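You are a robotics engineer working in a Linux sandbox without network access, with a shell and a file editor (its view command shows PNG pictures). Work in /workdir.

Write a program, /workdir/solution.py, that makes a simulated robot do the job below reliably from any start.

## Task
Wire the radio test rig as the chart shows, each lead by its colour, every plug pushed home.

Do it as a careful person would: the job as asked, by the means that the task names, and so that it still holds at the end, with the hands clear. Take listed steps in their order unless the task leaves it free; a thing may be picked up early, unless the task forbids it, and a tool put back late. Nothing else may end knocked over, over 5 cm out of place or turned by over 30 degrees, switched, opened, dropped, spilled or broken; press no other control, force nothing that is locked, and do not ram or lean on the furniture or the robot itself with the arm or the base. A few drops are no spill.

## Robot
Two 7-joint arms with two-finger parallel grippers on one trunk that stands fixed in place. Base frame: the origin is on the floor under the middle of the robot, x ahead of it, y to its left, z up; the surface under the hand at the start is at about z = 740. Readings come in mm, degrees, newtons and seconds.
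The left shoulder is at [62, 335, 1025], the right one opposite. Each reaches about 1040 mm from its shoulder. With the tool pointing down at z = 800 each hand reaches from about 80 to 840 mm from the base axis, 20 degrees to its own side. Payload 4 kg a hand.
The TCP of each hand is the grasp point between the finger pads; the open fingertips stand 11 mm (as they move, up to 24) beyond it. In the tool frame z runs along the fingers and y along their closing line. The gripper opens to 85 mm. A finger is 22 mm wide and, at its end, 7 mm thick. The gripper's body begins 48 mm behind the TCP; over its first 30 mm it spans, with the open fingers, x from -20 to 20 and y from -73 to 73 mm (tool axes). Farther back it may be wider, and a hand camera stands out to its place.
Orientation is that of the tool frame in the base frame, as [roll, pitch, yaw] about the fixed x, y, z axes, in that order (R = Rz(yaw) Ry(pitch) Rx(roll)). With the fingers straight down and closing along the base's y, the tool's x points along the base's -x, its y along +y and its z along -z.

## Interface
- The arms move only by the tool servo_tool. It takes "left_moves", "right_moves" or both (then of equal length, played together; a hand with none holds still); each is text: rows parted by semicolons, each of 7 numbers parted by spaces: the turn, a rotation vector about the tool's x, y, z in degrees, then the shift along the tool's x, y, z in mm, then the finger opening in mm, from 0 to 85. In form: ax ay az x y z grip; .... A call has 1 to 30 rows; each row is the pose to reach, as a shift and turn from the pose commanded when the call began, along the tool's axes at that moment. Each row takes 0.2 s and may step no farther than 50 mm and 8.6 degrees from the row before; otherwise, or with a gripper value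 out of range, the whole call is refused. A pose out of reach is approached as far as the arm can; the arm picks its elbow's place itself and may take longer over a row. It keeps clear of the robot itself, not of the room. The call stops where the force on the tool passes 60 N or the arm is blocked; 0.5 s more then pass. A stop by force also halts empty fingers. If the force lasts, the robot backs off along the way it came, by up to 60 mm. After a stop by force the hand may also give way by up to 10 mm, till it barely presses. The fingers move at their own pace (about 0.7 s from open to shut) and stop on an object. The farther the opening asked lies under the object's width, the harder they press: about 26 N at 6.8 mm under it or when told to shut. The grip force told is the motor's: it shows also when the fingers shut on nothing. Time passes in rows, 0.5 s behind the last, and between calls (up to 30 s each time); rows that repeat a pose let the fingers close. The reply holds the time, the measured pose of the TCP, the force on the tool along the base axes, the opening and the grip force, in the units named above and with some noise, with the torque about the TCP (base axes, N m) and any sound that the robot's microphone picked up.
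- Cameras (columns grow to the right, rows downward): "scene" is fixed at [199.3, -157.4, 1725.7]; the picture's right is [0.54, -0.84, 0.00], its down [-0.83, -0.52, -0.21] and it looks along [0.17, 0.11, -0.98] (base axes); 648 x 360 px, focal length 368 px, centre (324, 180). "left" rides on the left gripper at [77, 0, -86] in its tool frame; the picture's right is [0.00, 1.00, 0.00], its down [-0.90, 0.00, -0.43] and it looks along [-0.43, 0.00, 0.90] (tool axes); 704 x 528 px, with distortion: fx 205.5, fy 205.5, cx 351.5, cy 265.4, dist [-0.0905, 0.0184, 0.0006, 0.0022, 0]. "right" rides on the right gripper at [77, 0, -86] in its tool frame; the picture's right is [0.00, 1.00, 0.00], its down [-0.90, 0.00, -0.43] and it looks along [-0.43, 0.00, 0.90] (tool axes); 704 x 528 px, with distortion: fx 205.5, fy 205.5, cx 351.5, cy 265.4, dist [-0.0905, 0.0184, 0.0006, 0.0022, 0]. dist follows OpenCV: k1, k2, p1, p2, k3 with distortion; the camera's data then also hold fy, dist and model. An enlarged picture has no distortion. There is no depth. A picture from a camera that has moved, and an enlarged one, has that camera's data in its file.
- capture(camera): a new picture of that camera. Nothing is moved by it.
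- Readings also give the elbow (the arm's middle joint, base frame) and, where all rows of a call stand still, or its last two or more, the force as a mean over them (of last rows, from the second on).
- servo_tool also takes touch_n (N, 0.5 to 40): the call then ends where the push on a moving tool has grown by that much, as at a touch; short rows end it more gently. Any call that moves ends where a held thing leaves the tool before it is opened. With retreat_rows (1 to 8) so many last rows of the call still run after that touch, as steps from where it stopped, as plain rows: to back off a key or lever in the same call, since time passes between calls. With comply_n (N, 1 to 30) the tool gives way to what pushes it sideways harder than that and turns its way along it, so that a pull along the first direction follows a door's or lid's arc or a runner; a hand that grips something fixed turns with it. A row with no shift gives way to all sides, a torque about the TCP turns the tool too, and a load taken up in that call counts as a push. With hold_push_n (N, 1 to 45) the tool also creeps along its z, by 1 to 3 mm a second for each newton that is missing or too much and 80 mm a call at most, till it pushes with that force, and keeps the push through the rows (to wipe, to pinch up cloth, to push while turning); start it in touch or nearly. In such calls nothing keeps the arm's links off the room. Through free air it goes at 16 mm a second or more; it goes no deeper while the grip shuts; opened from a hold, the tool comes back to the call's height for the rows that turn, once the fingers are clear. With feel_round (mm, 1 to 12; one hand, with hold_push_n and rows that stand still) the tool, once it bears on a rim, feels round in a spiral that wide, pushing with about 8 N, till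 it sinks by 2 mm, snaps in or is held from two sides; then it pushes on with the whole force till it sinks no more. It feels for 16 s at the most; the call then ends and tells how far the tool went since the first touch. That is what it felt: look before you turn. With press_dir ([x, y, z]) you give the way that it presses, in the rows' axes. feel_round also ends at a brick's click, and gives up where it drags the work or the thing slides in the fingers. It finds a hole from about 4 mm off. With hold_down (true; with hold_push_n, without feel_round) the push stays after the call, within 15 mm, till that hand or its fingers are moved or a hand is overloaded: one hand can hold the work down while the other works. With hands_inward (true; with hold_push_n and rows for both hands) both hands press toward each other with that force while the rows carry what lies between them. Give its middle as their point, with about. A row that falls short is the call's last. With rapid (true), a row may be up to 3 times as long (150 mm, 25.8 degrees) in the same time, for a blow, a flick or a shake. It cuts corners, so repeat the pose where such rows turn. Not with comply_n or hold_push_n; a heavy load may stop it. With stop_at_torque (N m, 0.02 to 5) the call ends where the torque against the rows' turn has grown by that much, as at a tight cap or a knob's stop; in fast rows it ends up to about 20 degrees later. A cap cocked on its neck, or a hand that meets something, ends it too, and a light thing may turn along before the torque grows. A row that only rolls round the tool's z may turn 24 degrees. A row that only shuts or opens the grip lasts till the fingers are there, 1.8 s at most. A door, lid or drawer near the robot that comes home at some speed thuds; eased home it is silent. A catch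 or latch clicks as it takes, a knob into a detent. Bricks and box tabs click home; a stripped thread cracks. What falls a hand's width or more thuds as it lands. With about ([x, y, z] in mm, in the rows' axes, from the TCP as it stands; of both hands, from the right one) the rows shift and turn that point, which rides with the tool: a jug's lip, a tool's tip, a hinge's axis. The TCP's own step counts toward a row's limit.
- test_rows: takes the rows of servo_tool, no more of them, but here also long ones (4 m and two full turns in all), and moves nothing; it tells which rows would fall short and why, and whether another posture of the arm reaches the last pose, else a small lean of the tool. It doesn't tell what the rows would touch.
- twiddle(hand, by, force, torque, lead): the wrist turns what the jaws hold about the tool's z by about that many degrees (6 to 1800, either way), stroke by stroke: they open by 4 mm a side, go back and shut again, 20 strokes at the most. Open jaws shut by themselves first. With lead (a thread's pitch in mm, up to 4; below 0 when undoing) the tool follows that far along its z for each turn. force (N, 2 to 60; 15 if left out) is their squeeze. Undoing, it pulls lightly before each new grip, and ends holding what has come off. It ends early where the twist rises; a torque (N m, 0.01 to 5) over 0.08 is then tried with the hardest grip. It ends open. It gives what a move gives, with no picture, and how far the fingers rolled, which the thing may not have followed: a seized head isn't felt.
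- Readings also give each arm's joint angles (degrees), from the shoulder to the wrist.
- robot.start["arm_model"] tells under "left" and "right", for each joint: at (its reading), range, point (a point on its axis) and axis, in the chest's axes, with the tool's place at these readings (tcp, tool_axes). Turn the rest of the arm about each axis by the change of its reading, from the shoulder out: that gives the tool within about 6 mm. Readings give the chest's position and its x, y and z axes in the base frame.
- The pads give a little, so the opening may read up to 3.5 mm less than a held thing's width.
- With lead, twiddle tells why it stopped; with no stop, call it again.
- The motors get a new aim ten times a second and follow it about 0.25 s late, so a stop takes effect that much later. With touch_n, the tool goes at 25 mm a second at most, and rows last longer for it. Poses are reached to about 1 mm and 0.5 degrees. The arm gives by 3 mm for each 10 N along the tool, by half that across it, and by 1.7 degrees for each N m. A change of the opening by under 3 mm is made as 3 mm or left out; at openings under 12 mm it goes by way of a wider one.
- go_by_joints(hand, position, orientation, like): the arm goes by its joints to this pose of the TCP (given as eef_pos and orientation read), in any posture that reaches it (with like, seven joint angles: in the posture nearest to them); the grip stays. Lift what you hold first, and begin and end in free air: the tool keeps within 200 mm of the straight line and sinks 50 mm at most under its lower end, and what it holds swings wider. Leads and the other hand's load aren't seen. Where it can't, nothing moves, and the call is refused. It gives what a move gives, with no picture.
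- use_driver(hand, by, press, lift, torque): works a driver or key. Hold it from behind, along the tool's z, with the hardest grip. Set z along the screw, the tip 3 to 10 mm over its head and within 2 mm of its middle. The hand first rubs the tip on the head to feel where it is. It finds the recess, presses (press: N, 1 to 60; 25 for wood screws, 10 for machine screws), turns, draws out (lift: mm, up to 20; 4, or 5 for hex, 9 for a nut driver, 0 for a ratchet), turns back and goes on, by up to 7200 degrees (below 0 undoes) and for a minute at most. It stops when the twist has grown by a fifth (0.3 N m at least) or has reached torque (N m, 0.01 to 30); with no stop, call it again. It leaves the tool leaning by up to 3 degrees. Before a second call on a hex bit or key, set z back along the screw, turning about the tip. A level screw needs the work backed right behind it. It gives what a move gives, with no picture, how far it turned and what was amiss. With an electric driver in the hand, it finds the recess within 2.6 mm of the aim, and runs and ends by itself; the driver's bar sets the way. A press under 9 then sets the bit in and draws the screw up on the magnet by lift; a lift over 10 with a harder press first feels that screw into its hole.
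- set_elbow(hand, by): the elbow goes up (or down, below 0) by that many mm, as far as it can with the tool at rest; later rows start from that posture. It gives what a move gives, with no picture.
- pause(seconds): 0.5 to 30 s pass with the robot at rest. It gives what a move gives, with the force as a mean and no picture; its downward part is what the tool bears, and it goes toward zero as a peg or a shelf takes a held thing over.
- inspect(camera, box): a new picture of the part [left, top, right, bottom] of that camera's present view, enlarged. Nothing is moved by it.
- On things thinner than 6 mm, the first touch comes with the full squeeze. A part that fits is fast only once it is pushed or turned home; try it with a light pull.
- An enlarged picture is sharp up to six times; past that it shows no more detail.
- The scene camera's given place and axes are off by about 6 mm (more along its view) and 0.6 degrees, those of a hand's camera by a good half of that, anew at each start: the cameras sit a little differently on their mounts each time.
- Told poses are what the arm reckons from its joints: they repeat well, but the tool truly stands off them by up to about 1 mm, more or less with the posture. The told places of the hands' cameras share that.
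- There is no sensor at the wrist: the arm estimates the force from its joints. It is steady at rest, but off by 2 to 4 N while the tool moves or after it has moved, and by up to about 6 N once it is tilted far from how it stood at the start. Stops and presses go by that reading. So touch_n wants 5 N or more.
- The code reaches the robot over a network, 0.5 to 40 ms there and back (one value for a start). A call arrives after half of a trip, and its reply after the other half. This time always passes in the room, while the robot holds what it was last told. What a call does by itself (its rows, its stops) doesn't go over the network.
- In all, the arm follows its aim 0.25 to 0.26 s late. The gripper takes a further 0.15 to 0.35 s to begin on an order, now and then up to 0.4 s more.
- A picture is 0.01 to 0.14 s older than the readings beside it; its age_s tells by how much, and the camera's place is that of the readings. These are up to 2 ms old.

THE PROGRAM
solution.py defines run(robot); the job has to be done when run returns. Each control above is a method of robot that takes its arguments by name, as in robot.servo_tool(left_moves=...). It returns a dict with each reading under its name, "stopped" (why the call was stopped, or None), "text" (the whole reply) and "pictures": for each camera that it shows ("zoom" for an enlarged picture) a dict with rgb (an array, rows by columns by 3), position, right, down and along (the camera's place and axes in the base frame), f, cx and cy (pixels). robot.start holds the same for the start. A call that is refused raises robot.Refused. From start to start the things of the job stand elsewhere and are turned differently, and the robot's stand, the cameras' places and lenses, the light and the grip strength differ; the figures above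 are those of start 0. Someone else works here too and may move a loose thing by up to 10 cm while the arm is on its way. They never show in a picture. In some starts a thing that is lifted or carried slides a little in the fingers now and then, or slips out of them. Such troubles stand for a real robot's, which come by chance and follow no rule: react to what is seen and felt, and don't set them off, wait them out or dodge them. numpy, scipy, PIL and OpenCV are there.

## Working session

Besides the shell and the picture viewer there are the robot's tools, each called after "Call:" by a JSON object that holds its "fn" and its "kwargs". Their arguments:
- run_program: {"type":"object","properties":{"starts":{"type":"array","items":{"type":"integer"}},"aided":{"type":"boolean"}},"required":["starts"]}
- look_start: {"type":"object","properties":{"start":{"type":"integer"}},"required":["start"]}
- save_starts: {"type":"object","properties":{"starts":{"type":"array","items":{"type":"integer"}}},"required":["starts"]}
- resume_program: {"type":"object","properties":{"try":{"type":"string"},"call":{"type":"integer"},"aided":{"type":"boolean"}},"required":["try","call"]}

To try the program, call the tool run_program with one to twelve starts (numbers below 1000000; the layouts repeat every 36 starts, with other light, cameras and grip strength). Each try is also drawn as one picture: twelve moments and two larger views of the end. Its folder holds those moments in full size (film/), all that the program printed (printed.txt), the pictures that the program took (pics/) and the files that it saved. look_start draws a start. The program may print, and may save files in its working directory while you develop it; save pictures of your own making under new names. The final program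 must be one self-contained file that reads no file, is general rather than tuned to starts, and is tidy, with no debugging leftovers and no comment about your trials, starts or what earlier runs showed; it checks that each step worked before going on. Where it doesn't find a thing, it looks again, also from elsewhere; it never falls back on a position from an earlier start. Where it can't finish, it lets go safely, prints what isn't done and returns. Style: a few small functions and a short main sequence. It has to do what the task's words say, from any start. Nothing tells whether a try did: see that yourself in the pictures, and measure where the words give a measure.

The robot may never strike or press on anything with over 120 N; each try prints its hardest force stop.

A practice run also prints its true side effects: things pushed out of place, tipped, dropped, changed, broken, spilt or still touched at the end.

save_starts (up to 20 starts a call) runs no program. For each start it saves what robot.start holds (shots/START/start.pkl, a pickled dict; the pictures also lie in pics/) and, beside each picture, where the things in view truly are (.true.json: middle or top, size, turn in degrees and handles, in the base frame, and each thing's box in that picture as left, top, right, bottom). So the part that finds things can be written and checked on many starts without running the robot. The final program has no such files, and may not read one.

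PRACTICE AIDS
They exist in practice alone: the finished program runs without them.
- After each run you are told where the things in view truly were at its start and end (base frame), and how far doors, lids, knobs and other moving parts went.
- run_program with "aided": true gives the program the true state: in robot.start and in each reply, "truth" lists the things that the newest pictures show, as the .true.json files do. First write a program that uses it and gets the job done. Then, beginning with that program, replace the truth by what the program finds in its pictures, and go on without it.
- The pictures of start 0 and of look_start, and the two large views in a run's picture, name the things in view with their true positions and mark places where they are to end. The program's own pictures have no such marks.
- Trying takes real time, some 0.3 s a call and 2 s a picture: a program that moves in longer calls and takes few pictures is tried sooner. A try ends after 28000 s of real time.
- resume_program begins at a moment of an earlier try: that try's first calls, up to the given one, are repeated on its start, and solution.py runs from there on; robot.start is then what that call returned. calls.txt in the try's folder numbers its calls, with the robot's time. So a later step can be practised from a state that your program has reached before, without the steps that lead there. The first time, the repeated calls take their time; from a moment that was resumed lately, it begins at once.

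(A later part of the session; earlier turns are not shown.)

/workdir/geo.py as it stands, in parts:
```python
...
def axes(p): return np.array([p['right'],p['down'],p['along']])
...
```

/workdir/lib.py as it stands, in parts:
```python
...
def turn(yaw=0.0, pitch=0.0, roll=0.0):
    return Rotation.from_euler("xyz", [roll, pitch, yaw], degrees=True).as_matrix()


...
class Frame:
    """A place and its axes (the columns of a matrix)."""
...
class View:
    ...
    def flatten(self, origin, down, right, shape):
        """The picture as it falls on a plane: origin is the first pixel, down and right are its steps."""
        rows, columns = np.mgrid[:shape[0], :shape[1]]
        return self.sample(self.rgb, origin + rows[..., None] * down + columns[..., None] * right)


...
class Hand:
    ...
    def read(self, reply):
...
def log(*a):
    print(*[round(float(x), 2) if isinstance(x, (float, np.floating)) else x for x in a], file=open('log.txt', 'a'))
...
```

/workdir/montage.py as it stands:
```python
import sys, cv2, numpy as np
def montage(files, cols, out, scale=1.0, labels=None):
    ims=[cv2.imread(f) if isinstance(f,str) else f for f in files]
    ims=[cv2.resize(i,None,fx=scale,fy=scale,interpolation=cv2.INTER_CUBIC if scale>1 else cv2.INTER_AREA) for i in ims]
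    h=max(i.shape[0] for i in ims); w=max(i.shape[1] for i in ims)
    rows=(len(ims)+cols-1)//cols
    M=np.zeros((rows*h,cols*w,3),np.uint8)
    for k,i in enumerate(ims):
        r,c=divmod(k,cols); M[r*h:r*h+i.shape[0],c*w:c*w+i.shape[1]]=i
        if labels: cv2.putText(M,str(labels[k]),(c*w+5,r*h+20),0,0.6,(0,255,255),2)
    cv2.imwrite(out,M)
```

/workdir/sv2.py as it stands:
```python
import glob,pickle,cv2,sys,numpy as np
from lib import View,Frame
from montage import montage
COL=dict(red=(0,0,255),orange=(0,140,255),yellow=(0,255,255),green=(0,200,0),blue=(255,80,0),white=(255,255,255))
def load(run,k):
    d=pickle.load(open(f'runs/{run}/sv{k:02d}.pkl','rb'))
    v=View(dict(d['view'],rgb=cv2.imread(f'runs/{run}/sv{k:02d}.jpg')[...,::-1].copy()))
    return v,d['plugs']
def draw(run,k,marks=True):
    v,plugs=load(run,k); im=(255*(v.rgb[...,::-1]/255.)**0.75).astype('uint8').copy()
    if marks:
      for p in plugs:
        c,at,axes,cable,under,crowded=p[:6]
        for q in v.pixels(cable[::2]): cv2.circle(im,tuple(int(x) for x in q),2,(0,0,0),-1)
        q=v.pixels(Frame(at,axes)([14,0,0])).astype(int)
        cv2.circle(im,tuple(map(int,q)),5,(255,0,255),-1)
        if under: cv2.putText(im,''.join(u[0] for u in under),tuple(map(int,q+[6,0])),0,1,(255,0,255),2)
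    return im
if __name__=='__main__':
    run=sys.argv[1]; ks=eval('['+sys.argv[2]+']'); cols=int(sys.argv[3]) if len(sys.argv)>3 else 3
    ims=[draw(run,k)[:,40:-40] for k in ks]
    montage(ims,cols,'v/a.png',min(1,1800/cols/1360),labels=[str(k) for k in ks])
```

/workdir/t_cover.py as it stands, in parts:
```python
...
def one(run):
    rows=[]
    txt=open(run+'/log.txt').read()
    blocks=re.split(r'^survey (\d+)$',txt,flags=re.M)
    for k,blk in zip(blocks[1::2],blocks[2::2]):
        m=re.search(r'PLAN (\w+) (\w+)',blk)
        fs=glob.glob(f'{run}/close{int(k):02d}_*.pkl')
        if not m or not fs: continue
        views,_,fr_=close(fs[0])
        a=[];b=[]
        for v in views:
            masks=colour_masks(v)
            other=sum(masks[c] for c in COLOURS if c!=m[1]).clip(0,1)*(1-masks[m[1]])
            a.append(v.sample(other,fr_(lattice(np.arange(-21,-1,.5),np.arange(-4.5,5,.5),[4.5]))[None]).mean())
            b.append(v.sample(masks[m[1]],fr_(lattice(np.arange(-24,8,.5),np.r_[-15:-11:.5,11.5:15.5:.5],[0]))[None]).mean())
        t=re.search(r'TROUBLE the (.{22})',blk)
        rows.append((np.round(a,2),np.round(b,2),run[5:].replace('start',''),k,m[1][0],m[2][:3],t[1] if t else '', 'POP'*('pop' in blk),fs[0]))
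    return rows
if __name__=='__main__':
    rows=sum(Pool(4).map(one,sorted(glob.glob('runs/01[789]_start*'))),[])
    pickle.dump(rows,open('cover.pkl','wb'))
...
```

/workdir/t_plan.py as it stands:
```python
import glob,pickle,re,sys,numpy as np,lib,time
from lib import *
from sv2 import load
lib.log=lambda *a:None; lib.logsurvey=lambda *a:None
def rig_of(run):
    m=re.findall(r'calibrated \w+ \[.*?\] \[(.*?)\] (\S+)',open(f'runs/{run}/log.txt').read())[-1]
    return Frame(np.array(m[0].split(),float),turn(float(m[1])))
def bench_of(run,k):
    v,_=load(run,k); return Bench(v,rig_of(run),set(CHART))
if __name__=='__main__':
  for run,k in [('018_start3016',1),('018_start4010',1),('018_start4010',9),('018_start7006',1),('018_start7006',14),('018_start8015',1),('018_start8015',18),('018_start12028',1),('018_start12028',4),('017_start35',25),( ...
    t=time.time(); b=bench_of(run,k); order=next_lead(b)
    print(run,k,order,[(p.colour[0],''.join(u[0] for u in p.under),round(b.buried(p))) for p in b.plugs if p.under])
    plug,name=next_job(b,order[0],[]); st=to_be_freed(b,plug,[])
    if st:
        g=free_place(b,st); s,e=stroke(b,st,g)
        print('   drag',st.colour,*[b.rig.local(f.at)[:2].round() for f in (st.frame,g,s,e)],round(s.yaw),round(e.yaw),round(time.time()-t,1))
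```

```bash
cd /workdir && cat > t_rej.py <<'EOF'
import glob,re,numpy as np,cv2,pickle
from lib import *
from sv2 import load
from t_plan import rig_of
from montage import montage
ims=[];labs=[];seen=set()
for run in sorted(glob.glob('runs/01[789]_start*')):
    txt=open(run+'/log.txt').read()
    parts=re.split(r'^survey (\d+)$',txt,flags=re.M)
    for blk,k in zip(parts[0::2],parts[1::2]):
        for m in re.finditer(r'seen (\w+) (\S+) (\S+) (\S+) \[(.*?)\] (\S+) no',blk):
            sc,fit,sh=map(float,m.group(2,3,4)); xy=np.array(m[5].split(),float)
            key=(run,m[1],*(xy//25))
            if fit>0.35 and sh>0.08 and key not in seen:
                seen.add(key)
                v,_=load(run[5:],int(k)); rig=rig_of(run[5:])
                f=rig@Frame([*xy,-22.5],turn(float(m[6])))
                im=v.flatten(f([25,35,0]),-f.axes[:,0]/2,-f.axes[:,1]/2,(190,140))[...,::-1]
                ims.append(im.copy()); labs.append(f'{m[1][0]} {int(sc*100)} {int(fit*100)} {int(sh*100)}')
print(len(ims))
for im,l in zip(ims,labs): cv2.putText(im,l,(2,14),0,0.5,(255,0,255),2)
montage(ims[:60],12,'v/a.png',1)
EOF
python3 t_rej.py
```

```text
21
```

View /workdir/v/a.png

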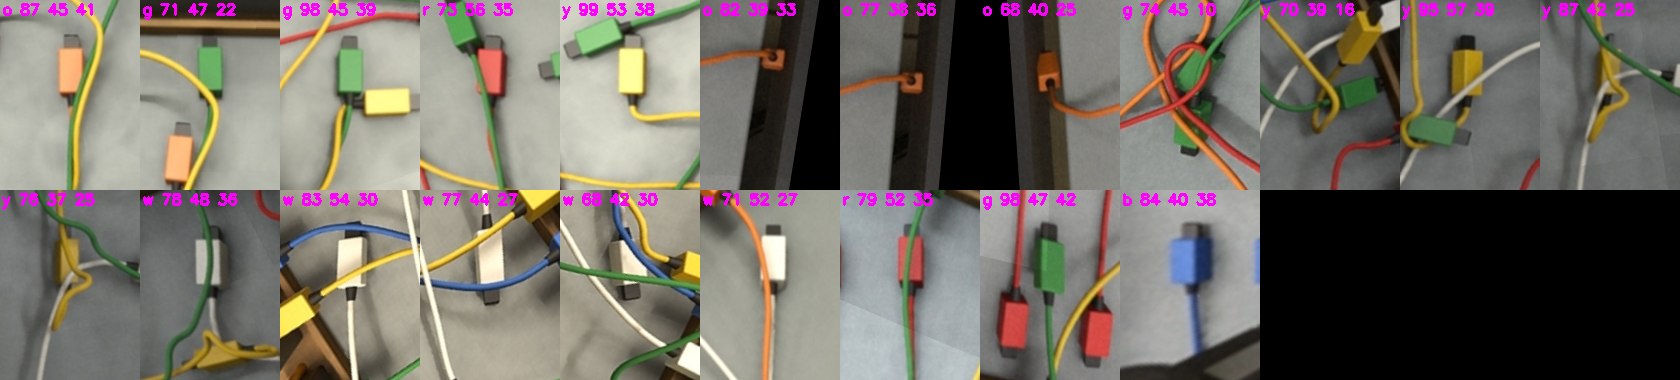

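```bash
cd /workdir && cat build.sh && wc -l src/*.py && cat src/a_core.py src/b_rig.py
```

```text
cd /workdir; python3 - <<'PY'
parts=[open('src/'+n).read().rstrip()+'\n\n\n' for n in ('a_core.py','b_rig.py','c_plugs.py','d_work.py','dev.py')]
open('solution.py','w').write(''.join(parts)); open('lib.py','w').write(''.join(parts))
PY
python3 -c "import solution"
  250 src/a_core.py
  103 src/b_rig.py
  157 src/c_plugs.py
  414 src/d_work.py
   28 src/dev.py
  952 total
"""Wire the radio test rig as its chart shows, with the hands' cameras as the only eyes."""
from collections import Counter, namedtuple
from itertools import combinations, permutations

import cv2
import numpy as np
from scipy.optimize import least_squares
from scipy.spatial.transform import Rotation

UP = np.array([0.0, 0.0, 1.0])
BENCH_Z = 740.0

# The rig's frame: origin amid the sockets on their front plane, x into them, y left, z up.
SOCKETS = {"AILERON": 230.0, "ELEVATOR": 175.0, "RUDDER": 120.0,
           "1": 67.5, "2": 40.5, "3": 13.5, "4": -13.5, "5": -40.5, "6": -67.5,
           "THROTTLE": -120.0, "GEAR": -175.0, "BATTERY": -230.0}
RECEIVER = tuple("123456")
GROUPS = (("AILERON", "ELEVATOR", "RUDDER"), RECEIVER, ("THROTTLE", "GEAR", "BATTERY"))
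SOCKET_HEIGHT = 27.0
RECEIVER_HEIGHT = 46.0

FINGERTIP = 24.5            # from the TCP, along the tool, with the fingers nearly shut
WRIST = 310.0               # from the TCP back to the wrist's middle
UPPER_ARM, FOREARM = 421.0, 314.0
REACH = (255.0, 705.0)      # comfortable span from the shoulder to the wrist
CROSSING = {"left": 150.0, "right": 190.0}      # how far each hand may go to the side of the parked arm
# Postures in which the hands may turn far both ways, with both elbows to the left, off the wall.
POSTURES = {"left": [-15, 10, -30, 95, -168, -80, -20], "right": [35, 20, 55, 90, 160, -80, 20]}


class Trouble(Exception):
    """A step did not work out."""


# ---------------------------------------------------------------- geometry

def turn(yaw=0.0, pitch=0.0, roll=0.0):
    return Rotation.from_euler("xyz", [roll, pitch, yaw], degrees=True).as_matrix()


def upright(yaw=0.0, lean=0.0, roll=0.0):
    """Tool axes with the fingers down, leaning toward the heading, and the camera behind them."""
    return turn(yaw, -lean, roll) @ np.diag([-1.0, 1.0, -1.0])


class Frame:
    """A place and its axes (the columns of a matrix)."""

    def __init__(self, at, axes):
        self.at, self.axes = np.array(at, float), np.array(axes, float)

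    def __call__(self, points):
        return self.at + np.asarray(points, float) @ self.axes.T

    def __matmul__(self, other):
        return Frame(self(other.at), self.axes @ other.axes)

    def local(self, points):
        return (np.asarray(points, float) - self.at) @ self.axes

    def inverse(self):
        return Frame(self.local(np.zeros(3)), self.axes.T)

    def moved(self, shift):
        return Frame(self.at + shift, self.axes)

    def nudged(self, change):
        """This frame after a shift (mm) and a turn (degrees) along its own axes."""
        return self @ Frame(change[:3], Rotation.from_rotvec(change[3:], degrees=True).as_matrix())

    def toward(self, other, share):
        """The frame that lies this share of the way to the other."""
        change = self.inverse() @ other
        return self.nudged(share * np.r_[change.at, Rotation.from_matrix(change.axes).as_rotvec(degrees=True)])

    @property
    def yaw(self):
        return np.degrees(np.arctan2(self.axes[1, 0], self.axes[0, 0]))


def offset(x=0.0, y=0.0, z=0.0):
    return Frame([x, y, z], np.eye(3))


def lattice(*values):
    return np.stack(np.meshgrid(*values, indexing="ij"), -1).reshape(-1, len(values)).astype(float)


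class View:
    """A picture with its camera, whose told place is corrected by the given error."""

    def __init__(self, picture, error=np.zeros(6)):
        self.rgb, self.f = picture["rgb"], picture["f"]
        self.centre = np.array([picture["cx"], picture["cy"]])
        self.radial = picture.get("dist", (0.0, 0.0))[:2]
        axes = np.array([picture["right"], picture["down"], picture["along"]]).T
        self.told = Frame(picture["position"], Rotation.from_matrix(axes).as_matrix())
        self.camera = self.told.nudged(error)

    def pixels(self, points):
        ahead = self.camera.local(points)
        flat = ahead[..., :2] / np.maximum(ahead[..., 2:], 1.0)
        r2 = flat[..., :1] ** 2 + flat[..., 1:] ** 2
        return self.centre + self.f * flat * (1 + self.radial[0] * r2 + self.radial[1] * r2 ** 2)

    def scale_at(self, point):
        return self.f / self.camera.local(point)[2]

    def on_level(self, pixel, z):
        """Where the pixel's ray meets the level z (for enlarged pictures, which have no distortion)."""
        ray = self.camera.axes @ np.r_[(pixel - self.centre) / self.f, 1]
        return self.camera.at + ray * (z - self.camera.at[2]) / ray[2]

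    def sample(self, image, points):
        """The values of an image of this view at a table of points."""
        return cv2.remap(image, self.pixels(points).astype(np.float32), None, cv2.INTER_LINEAR)

    def flatten(self, origin, down, right, shape):
        """The picture as it falls on a plane: origin is the first pixel, down and right are its steps."""
        rows, columns = np.mgrid[:shape[0], :shape[1]]
        return self.sample(self.rgb, origin + rows[..., None] * down + columns[..., None] * right)


# ---------------------------------------------------------------- hands

class Hand:
    """One arm: keeps its last readings and its camera's mounting error."""

    def __init__(self, robot, side):
        self.robot, self.side, self.sign = robot, side, 1 if side == "left" else -1
        self.model = robot.start["arm_model"][side]
        self.shoulder = np.add(robot.start["chest position"], self.model["point"][1])
        self.read(robot.start)
        self.grip = 85.0
        self.wide = View(robot.start["pictures"][side])
        self.mount = self.pose.inverse() @ self.wide.told
        self.error, self.rig = np.zeros(6), None
        self.home = Frame([400, 320 * self.sign, 1050], upright())

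    def read(self, reply):
        roll, pitch, yaw = reply[self.side + "_orientation"]
        self.pose = Frame(reply[self.side + "_eef_pos"], turn(yaw, pitch, roll))
        self.width = reply[self.side + "_grip_width"]
        self.force = np.array(reply[self.side + "_wrist_force"])
        self.joints = np.array(reply[self.side + "_joint angles"])
        self.elbow = np.array(reply[self.side + "_elbow"])
        self.stopped, self.text = reply["stopped"], reply["text"]

    def reaches(self, pose):
        """Whether the arm has this pose with its elbow bent and its wrist not straight."""
        arm = pose([0, 0, -WRIST]) - self.shoulder
        span = np.linalg.norm(arm)
        if not REACH[0] < span < REACH[1] or self.sign * pose.at[1] < -CROSSING[self.side]:
            return False
        forearm_dip = np.arccos((span ** 2 + FOREARM ** 2 - UPPER_ARM ** 2) / (2 * span * FOREARM)) - np.arcsin(arm[2] / span)
        tool_dip = np.arctan2(-pose.axes[2, 2], pose.axes[:2, 2] @ arm[:2] / np.linalg.norm(arm[:2]))
        return np.degrees(tool_dip - forearm_dip) > 12

    def rows(self, poses):
        steps = [self.pose.inverse() @ pose for pose in poses]
        rows = [[*Rotation.from_matrix(step.axes).as_rotvec(degrees=True), *step.at, self.grip] for step in steps]
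        return {self.side + "_moves": "; ".join(" ".join(f"{value:.3f}" for value in row) for row in rows)}

    def can_do(self, *poses):
        return "every row is in reach" in self.robot.test_rows(**self.rows(poses))["text"]

    def move(self, *poses, grip=None, step=35.0, rest=0, **options):
        """Go through the poses in straight lines, step mm a row. Tells whether nothing stopped the hand."""
        self.grip = self.grip if grip is None else grip
        path = [self.pose]
        for pose in poses:
            start = path[-1]
            spin = np.degrees(Rotation.from_matrix(start.axes.T @ pose.axes).magnitude())
            count = int(max(np.linalg.norm(pose.at - start.at) / step, spin / 8)) + 1
            path += [start.toward(pose, k / count) for k in range(1, count + 1)]
        path = (path[1:] or path) + path[-1:] * rest
        for first in range(0, len(path), 30):
            part = path[first:first + 30]
            self.read(self.robot.servo_tool(**self.rows(part), **options))
            logmove(self, part[-1])
            if self.stopped or "out of reach" in self.text:
                return False
        return True

    def go(self, *poses, **options):
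        if not self.move(*poses, **options):
            raise Trouble(f"the {self.side} hand did not get to its place")

    def rise(self, height):
        self.move(self.pose.moved(max(0.0, BENCH_Z + height - self.pose.at[2]) * UP), step=20, rest=1)

    def pose_at(self, joints):
        pose = Frame(self.model["tcp"], np.transpose(self.model["tool_axes"]))
        for k in reversed(range(7)):
            spin = np.multiply(self.model["axis"][k], joints[k] - self.model["at"][k])
            spin = Rotation.from_rotvec(spin, degrees=True).as_matrix()
            pose = Frame(self.model["point"][k] - spin @ self.model["point"][k], spin) @ pose
        return pose.moved(self.robot.start["chest position"])

    def swing(self, joints, pose=None):
        pose = pose or self.pose_at(joints)
        angles = Rotation.from_matrix(pose.axes).as_euler("xyz", degrees=True)
        self.read(self.robot.go_by_joints(hand=self.side, position=pose.at.tolist(),
                                          orientation=angles.tolist(), like=joints))

    def flip_wrist(self):
        """Go from the starting posture to the working one, by way of a straight wrist."""
        roll, way = float(np.sign(self.model["at"][6])), -self.sign
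        self.swing([15, -10, 15, 100, 0, 8, 160 * roll])
        self.swing([15, -10, 15, 100, 150 * way, -8, 10 * way * roll])
        self.swing(POSTURES[self.side], self.home)

    def park(self):
        self.move(self.pose.moved(max(0.0, BENCH_Z + 170 - self.pose.at[2]) * UP), self.home, step=45)
        if np.abs(self.joints - POSTURES[self.side]).max() > 45:
            log('   reposture', self.side, self.joints.round(0))
            self.swing(POSTURES[self.side], self.home)

    def look(self, frame, half):
        """An enlarged view of the box that reaches half (x, y, z) around the frame's origin."""
        corners = frame(lattice([-1, 1], [-1, 1], [-1, 1]) * half)
        self.wide.camera = (self.pose @ self.mount).nudged(self.error)
        pixels = self.wide.pixels(corners)
        size = np.array(self.wide.rgb.shape[1::-1])
        span = size * np.clip((np.ptp(pixels, axis=0) / size).max(), 1 / 6, 0.9)
        low = np.clip((pixels.min(0) + pixels.max(0) - span) / 2, 0, size - span)
        box = [int(value) for value in (*low, *(low + span))]
        return View(self.robot.inspect(camera=self.side, box=box)["pictures"]["zoom"], self.error)

    def eyeing(self, point, axes, distance):
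        """The pose with these axes from which the camera has the point straight ahead."""
        return Frame(point - axes @ self.mount([0, 0, distance]), axes)



def take_over(hands, hand):
    """Make this hand the first of the two, the one at work, and park the other."""
    if hands[0] is not hand:
        hands[0].park()
        hands.reverse()
    return hand


def choose_hand(hands, leans, route):
    """A hand and a lean with which all the poses of route(hand, lean) are in reach; that hand takes over."""
    for lean, hand in [(lean, hand) for lean in leans for hand in hands]:
        poses = route(hand, lean)
        if all(map(hand.reaches, poses)) and take_over(hands, hand).can_do(*poses):
            return hand, lean
    raise Trouble("no hand reaches there")

# ---------------------------------------------------------------- the rig

def receiver_template():
    """The receiver's top, a mm a pixel, from its back edge to its front edge."""
    top = np.full((4 * 52, 4 * 166), 70, np.uint8)
    for name in "123456":
        cv2.putText(top, name, (int(4 * (83 - SOCKETS[name]) - 35), 4 * 49), cv2.FONT_HERSHEY_SIMPLEX, 3.4, 235, 12)
    top[4 * 9:4 * 15, 4 * 14:4 * 152] = 120
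    return cv2.resize(top, None, fx=0.25, fy=0.25, interpolation=cv2.INTER_AREA)


def spot_rig(view, middle):
    """The rig's frame to a few mm, by the digits on the receiver's top, and how well they matched."""
    template, found = receiver_template(), []
    for yaw in range(-20, 21, 4):
        sheet = Frame(middle, turn(yaw)) @ Frame([250, 300, 0], np.eye(3))
        top = view.flatten(sheet.at, -sheet.axes[:, 0], -sheet.axes[:, 1], (500, 600))
        match = cv2.matchTemplate(cv2.cvtColor(top, cv2.COLOR_RGB2GRAY), template, cv2.TM_CCOEFF_NORMED)
        _, score, _, (column, row) = cv2.minMaxLoc(match)
        found.append((score, Frame(sheet([-row - 54, -column - 82.5, SOCKET_HEIGHT - RECEIVER_HEIGHT]), sheet.axes)))
    return max(found, key=lambda entry: entry[0])


def find_rig(hands):
    left, right = hands
    for hand, x, y in ((right, 450, -100), (right, 520, -200), (left, 450, 100), (right, 350, -100)):
        hand.move(Frame([x, y, 1060], upright(0, 12)), rest=1)
        middle = np.array([x + 130, y, BENCH_Z + RECEIVER_HEIGHT])
        score, rig = spot_rig(hand.look(Frame(middle, np.eye(3)), [180, 240, 0]), middle)
        log('rig', score, rig.at, rig.yaw)
        if score > 0.5:
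            return rig
        hand.park()
    raise Trouble("the rig was not found")


def socket_at(rig, name):
    return rig @ Frame([0, SOCKETS[name], 0], np.eye(3))


def group_at(rig, group):
    return rig @ Frame([0, np.mean([SOCKETS[name] for name in group]), 0], np.eye(3))


def peak(scores):
    """The row and column of the highest score, to a fraction of a pixel, and that score."""
    _, best, _, (column, row) = cv2.minMaxLoc(scores)
    rows, columns = np.mgrid[:scores.shape[0], :scores.shape[1]]
    weight = np.maximum(scores - best + 0.1, 0) * (np.hypot(rows - row, columns - column) < 6)
    return np.array([(rows * weight).sum(), (columns * weight).sum()]) / weight.sum(), best


def spot_socket(view, socket, slack):
    """Where the socket's light frame shows on the front plane, within slack mm, and how well it matched."""
    template = np.zeros((64, 112), np.float32)
    template[6:-6, 6:-6], template[11:-11, 11:-11] = 1, 0
    template = cv2.GaussianBlur(template, (0, 0), 1.5)[:, 2:-2]
    shape = np.add(template.shape, int(20 * slack))
    down, right = -0.1 * socket.axes[:, 2], -0.1 * socket.axes[:, 1]
    origin = socket.at - (shape[0] - 1) / 2 * down - (shape[1] - 1) / 2 * right
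    front = view.flatten(origin, down, right, shape).min(-1).astype(np.float32)
    (row, column), score = peak(cv2.matchTemplate(front, template, cv2.TM_CCOEFF_NORMED))
    return socket.at + (row - 10 * slack) * down + (column - 10 * slack) * right, score


def calibrate(hand, rig):
    """Look at the sockets from all round; this gives the camera's error and the rig's exact frame."""
    seen = []

    def misses(change):
        result = [change[:6] / [30, 30, 30, 3, 3, 3]]
        for view, names, pixels in seen:
            view.camera = view.told.nudged(change[:6])
            fitted = rig.nudged(np.r_[change[6:9], 0, 0, change[9]])
            result.append((view.pixels([socket_at(fitted, name).at for name in names]) - pixels).ravel() * 200 / view.f)
        return np.concatenate(result + [change[6:] / 300])

    change, fitted = np.zeros(10), rig
    near, far = GROUPS[1 - hand.sign], GROUPS[1 + hand.sign]
    for wish, yaw, lean, roll, distance in (
            (RECEIVER, 0, 20, 0, 200), (RECEIVER, 0, 20, 0, 280), (RECEIVER, 35, 25, -10, 190), (RECEIVER, 0, 42, 0, 180),
            (RECEIVER, -35, 25, 10, 190), (RECEIVER, 0, 10, -15, 190), (RECEIVER, 0, 10, 15, 190),
            (far, -20 * hand.sign, 25, 0, 210), (near, 0, 15, 0, 190)):
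        poses = {group: hand.eyeing(group_at(fitted, group).at, upright(rig.yaw + yaw, lean, roll), distance)
                 for group in (wish, near)}
        group = next((group for group in poses if hand.reaches(poses[group])), None)
        if group is None:
            continue
        middle, pose = group_at(fitted, group), poses[group]
        hand.move(pose, rest=2)
        view = hand.look(middle, [5, 80, 12])
        spots = {name: spot_socket(view, socket_at(fitted, name), 6 if len(seen) > 2 else 10) for name in group}
        names = [name for name in spots if spots[name][1] > 0.55]
        log('cal', hand.side, yaw, lean, roll, np.round([s[1] for s in spots.values()], 2), fitted.local([s[0] for s in spots.values()])[[0, -1], 1:].round(1).ravel(), 'short', np.linalg.norm(hand.pose.at - pose.at))
        if len(names) > len(group) / 2:
            seen.append((view, names, view.pixels([spots[name][0] for name in names])))
            change = least_squares(misses, change, loss="soft_l1", f_scale=0.3).x
            hand.error, fitted = change[:6], rig.nudged(np.r_[change[6:9], 0, 0, change[9]])
    log('calibrated', hand.side, change[:6].round(2), fitted.at.round(2), round(fitted.yaw, 2), 'rms', np.std(misses(change)[6:-4]).round(3), len(seen))
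    if len(seen) < 4:
        raise Trouble("the rig's sockets were not seen")
    return fitted
```

```bash
cd /workdir && cat src/c_plugs.py src/dev.py
```

```text
# ---------------------------------------------------------------- seeing plugs

# A plug's frame: origin amid the body's front face, x along the nose. Home, it is its socket's frame.
PLUG_LENGTH, PLUG_WIDTH, PLUG_HEIGHT = 22.0, 12.0, 9.0
HUES = {"red": (-14, 12), "orange": (12, 34), "yellow": (34, 75), "green": (90, 165), "blue": (195, 250)}
COLOURS = (*HUES, "white")
CABLE, CABLE_LENGTH = 3.0, 330.0


def rounded_box(back, front, width, height, chamfer):
    half = np.array([front - back, width, height]) / 2
    corners = lattice([-1, 1], [-1, 1], [-1, 1])
    return np.concatenate([corners * (half - chamfer * (1 - axis)) for axis in np.eye(3)]) + [(front + back) / 2, 0, 0]


def ring(x, radius):
    angles = np.linspace(0, 2 * np.pi, 16, endpoint=False)
    return np.c_[np.full(16, x), radius * np.cos(angles), radius * np.sin(angles)]


PLUG_PARTS = (rounded_box(0, 8, 7.6, 3, 0.3),
              rounded_box(-PLUG_LENGTH, 0, PLUG_WIDTH, PLUG_HEIGHT, 0.6),
              np.r_[ring(-22, 2.6), ring(-28, 1.9)],
              np.r_[ring(-28, 1.5), ring(-30, 1.5)])


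def colour_masks(view):
    """For each lead's colour, and for black, the pixels that have it, judged against the bench around them."""
    small = cv2.resize(view.rgb, None, fx=120 / view.f, fy=120 / view.f, interpolation=cv2.INTER_AREA)
    bench = cv2.resize(cv2.medianBlur(small, 25), view.rgb.shape[1::-1]).astype(np.float32)
    cast = np.median((bench / (bench.mean(-1, keepdims=True) + 1)).reshape(-1, 3), axis=0)
    ratio = (cv2.GaussianBlur(view.rgb, (0, 0), 0.7) + np.float32(4)) / (cast * bench.mean(-1, keepdims=True) + 4)
    hue, saturation, value = cv2.split(cv2.cvtColor(ratio.astype(np.float32), cv2.COLOR_RGB2HSV))
    masks = {name: ((hue - low) % 360 < high - low) & (saturation > 0.2) & (value > 0.35) for name, (low, high) in HUES.items()}
    masks["orange"] |= masks["yellow"] & (hue < 47) & (view.rgb[..., 0] > 240)      # overexposed, it turns yellowish
    masks["white"] = (saturation < 0.2) & (value > np.clip(0.5 + 125 / (bench.mean(-1) + 1), 1.1, 1.3))
    masks["black"] = (saturation < 0.4) & (value < 0.65)
    return {name: cv2.blur(mask.astype(np.float32), (5, 5)) for name, mask in masks.items()}


def placed(plug, changes, points):
    """Where these points of the plug lie after each of many changes of its pose."""
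    spins = Rotation.from_rotvec(changes[:, 3:], degrees=True).as_matrix()
    middle = np.array([-PLUG_LENGTH / 2, 0, 0])
    return plug((points - middle) @ spins.transpose(0, 2, 1) + middle + changes[:, None, :3])


def shifted(plug, change):
    middle = Frame([-PLUG_LENGTH / 2, 0, 0], np.eye(3))
    return (plug @ middle).nudged(change) @ middle.inverse()


def likeness(view, masks, colour, plug, changes):
    """How well the colours fit a plug in each pose: 1 for body, boot and cable in place and nothing more."""
    def share(name, *values):
        return view.sample(masks[name], placed(plug, changes, lattice(*values)))
    return (0.6 * share(colour, [-19, -15, -11, -7, -3], [-4, 0, 4], [2]).mean(1)
            - 0.3 * share(colour, [-19, -11, -3], [-10, 10], [0]).mean(1)
            - 0.3 * share(colour, [5, 7, 12], [-2, 0, 2], [1]).mean(1)
            + 0.2 * share("black", [-25, -26.5], [0], [0]).mean(1)
            + 0.2 * share(colour, [-32, -33.5], [-1.5, 0, 1.5], [-0.5]).reshape(-1, 2, 3).max(2).mean(1))


def outline(view, plug):
    """Points of the plug that lie on the visible outlines of its parts, with the outline's normal in the picture."""
    points, normals, nearer = [], [], []
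    behind = plug.local(view.camera.at)[0] < -PLUG_LENGTH / 2
    for part in PLUG_PARTS[::-1 if behind else 1]:
        pixels = view.pixels(plug(part)).astype(np.float32)
        hull = cv2.convexHull(pixels, returnPoints=False).ravel()
        for a, b in zip(hull, np.roll(hull, -1)):
            along = pixels[b] - pixels[a]
            count = int(round(np.linalg.norm(along) / view.scale_at(plug.at) / 0.5))
            for share in (np.arange(count) + 0.5) / max(count, 1):
                pixel = tuple(map(float, pixels[a] + share * along))
                if all(cv2.pointPolygonTest(other, pixel, False) < 0 for other in nearer):
                    points.append(part[a] + share * (part[b] - part[a]))
                    normals.append(np.array([along[1], -along[0]]) / np.linalg.norm(along))
        nearer.append(pixels[hull])
    return np.array(points), np.array(normals, np.float32)


def edge_scores(view, plug, changes, blur):
    """How well the plug's outline lies on the picture's edges after each of many changes of its pose."""
    points, normals = outline(view, plug)
    pixels = view.pixels(placed(plug, changes, points)).astype(np.float32)
    (left, top), (right, bottom) = [np.clip(edge, 0, view.rgb.shape[1::-1]).astype(int)
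                                    for edge in (pixels.min((0, 1)) - 20, pixels.max((0, 1)) + 20)]
    if right <= left or bottom <= top:
        return np.zeros(len(changes))
    sigma = max(blur * view.scale_at(plug.at), 0.8)
    light = cv2.GaussianBlur(np.log(view.rgb[top:bottom, left:right] + np.float32(12)), (0, 0), sigma)
    pixels -= np.float32([left, top])
    across = sum(cv2.remap(cv2.Sobel(light, -1, 1 - axis, axis, scale=sigma / 8), pixels, None, cv2.INTER_LINEAR)
                 * normals[:, axis, None] for axis in (0, 1))
    strength = np.sqrt(np.einsum("ijk,ijk->ij", across, across))
    return (strength / (strength + 0.15)).mean(1)


def scatter(count, spans):
    """So many changes of a pose within the spans (x, y, z, roll, pitch, yaw); the first is no change."""
    return np.r_[np.zeros((1, 6)), np.random.default_rng(0).uniform(-1, 1, (count, 6)) * spans]


def fit_plug(views, plug, spans):
    """The pose within the spans whose outline lies best on the pictures' edges, and its score."""
    changes = scatter(30 * 2 ** np.count_nonzero(spans) + 300, spans)
    for shrink, blur in ((1, 0.6), (0.5, 0.4), (0.25, 0.3), (0.12, 0.2), (0.05, 0.15)):
        scores = np.mean([edge_scores(view, plug, changes * shrink, blur) for view in views], axis=0)
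        plug = shifted(plug, changes[scores.argmax()] * shrink)
    return plug, scores.max()


def spot_plugs(view, masks, colour):
    """The plugs of this colour that lie on the bench, the likeliest first, each with its likeness."""
    thickness = cv2.distanceTransform(np.uint8(masks[colour] > 0.5), cv2.DIST_L2, 5)
    steps = np.arange(-4.5, 5, 1.5)
    changes, found = lattice(steps, steps, [0], [0], [0], range(-180, 180, 10)), []
    while True:
        _, radius, _, pixel = cv2.minMaxLoc(thickness)
        middle = view.on_level(pixel, BENCH_Z + PLUG_HEIGHT / 2)
        scale = view.scale_at(middle)
        if radius < max(3 * scale, 2):
            return sorted(found, key=lambda entry: -entry[0])
        cv2.circle(thickness, pixel, int(max(8 * scale, radius)), 0, -1)
        if radius < 14 * scale:
            plug = Frame(middle + [PLUG_LENGTH / 2, 0, 0], np.eye(3))
            scores = likeness(view, masks, colour, plug, changes)
            found.append((scores.max(), shifted(plug, changes[scores.argmax()])))


def trace_cable(view, masks, colour, plug):
    """The plug's cable up to the lead's middle, as points 5 mm apart; it may pass under other things."""
    gain = np.maximum(masks[colour], 0.5 * sum(masks.values()).clip(0, 1))
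    gain = cv2.GaussianBlur(gain, (0, 0), 0.7 * view.scale_at(plug.at))
    bends = np.radians(np.arange(-28, 29, 4))
    paths = view.on_level(view.pixels(plug([-30, 0, 0])), BENCH_Z + CABLE / 2)[None, None]
    headings, scores = np.radians([plug.yaw + 180]), np.zeros(1)
    for _ in range(33):
        parent, bend = np.repeat(np.arange(len(paths)), len(bends)), np.tile(bends, len(paths))
        headings = headings[parent] + bend
        steps = np.c_[np.cos(headings), np.sin(headings), 0 * headings][:, None] * np.array([[2.5], [5.0]])
        ahead = paths[parent, -1:] + steps
        scores = scores[parent] + view.sample(gain, ahead).mean(1) - 1.5 * bend ** 2
        order = np.argsort(-scores)
        _, distinct = np.unique(np.c_[ahead[:, 1, :2], 10 * headings].round()[order], axis=0, return_index=True)
        best = order[np.sort(distinct)[:150]]
        paths, headings, scores = np.concatenate([paths[parent], ahead[:, 1:]], 1)[best], headings[best], scores[best]
    return paths[0]


def lying_over(view, masks, colour, plug, cable):
    """The leads that lie across this plug or its cable, each with the points where it does."""
    points = np.r_[plug(lattice(range(-30, 0), [-3, 0, 3], [3])), np.linspace(cable[:-1], cable[1:], 5, False).reshape(-1, 3)]
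    hidden = view.sample(masks[colour], points[None])[0] < 0.3
    covers = {other: points[hidden & (view.sample(masks[other], points[None])[0] > 0.6)] for other in COLOURS}
    return {other: points for other, points in covers.items() if len(points)}

import pickle, time
np.set_printoptions(suppress=True, linewidth=200, precision=2)
def log(*a):
    print(*[round(float(x), 2) if isinstance(x, (float, np.floating)) else x for x in a], file=open('log.txt', 'a'))
def dump(name, obj):
    pickle.dump(obj, open(name + '.pkl', 'wb'))
def vd(v):
    return dict(rgb=v.rgb, f=v.f, cx=v.centre[0], cy=v.centre[1], position=v.camera.at, right=v.camera.axes[:, 0], down=v.camera.axes[:, 1], along=v.camera.axes[:, 2])
def logmove(hand, aim):
    extra = [l[:90] for l in hand.text.split('\n') if not l.startswith(('left_', 'right_', 'chest', 'time', 'stops so far', 'stopped', 'heard: snap')) and 'joints allow a turn' not in l]
    short = np.linalg.norm(hand.pose.at - aim.at)
    if extra or hand.stopped or short > 13:
        log('   mv', hand.side, hand.text.split('\n')[0][8:], aim.at.round(0), 'short', round(short), 'F', hand.force.round(0), 'w', hand.width, (hand.stopped or '')[15:75], extra, hand.joints.round(0))
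def fr(f):
    return f'{f.at.round(1)} {Rotation.from_matrix(f.axes).as_euler("xyz", degrees=True).round(1)}'
SEQ = [0]
def logsurvey(view, plugs):
    SEQ[0] += 1
    d = vd(view); rgb = d.pop('rgb')
    cv2.imwrite(f'sv{SEQ[0]:02d}.jpg', rgb[..., ::-1], [cv2.IMWRITE_JPEG_QUALITY, 97])
    dump(f'sv{SEQ[0]:02d}', dict(view=d, plugs=[(p.colour, p.frame.at, p.frame.axes, p.cable, set(p.under), 0) for p in plugs]))
    log('survey', SEQ[0])
def logviews(tag, views, **k):
    SEQ.append(0)
    dump(f'{tag}{SEQ[0]:02d}_{len(SEQ)}', dict(views=[dict(vd(v), rgb=cv2.imencode('.jpg', v.rgb, [1, 95])[1]) for v in views], **{n: (f.at, f.axes) for n, f in k.items()}))

ROUNDS = 30
```

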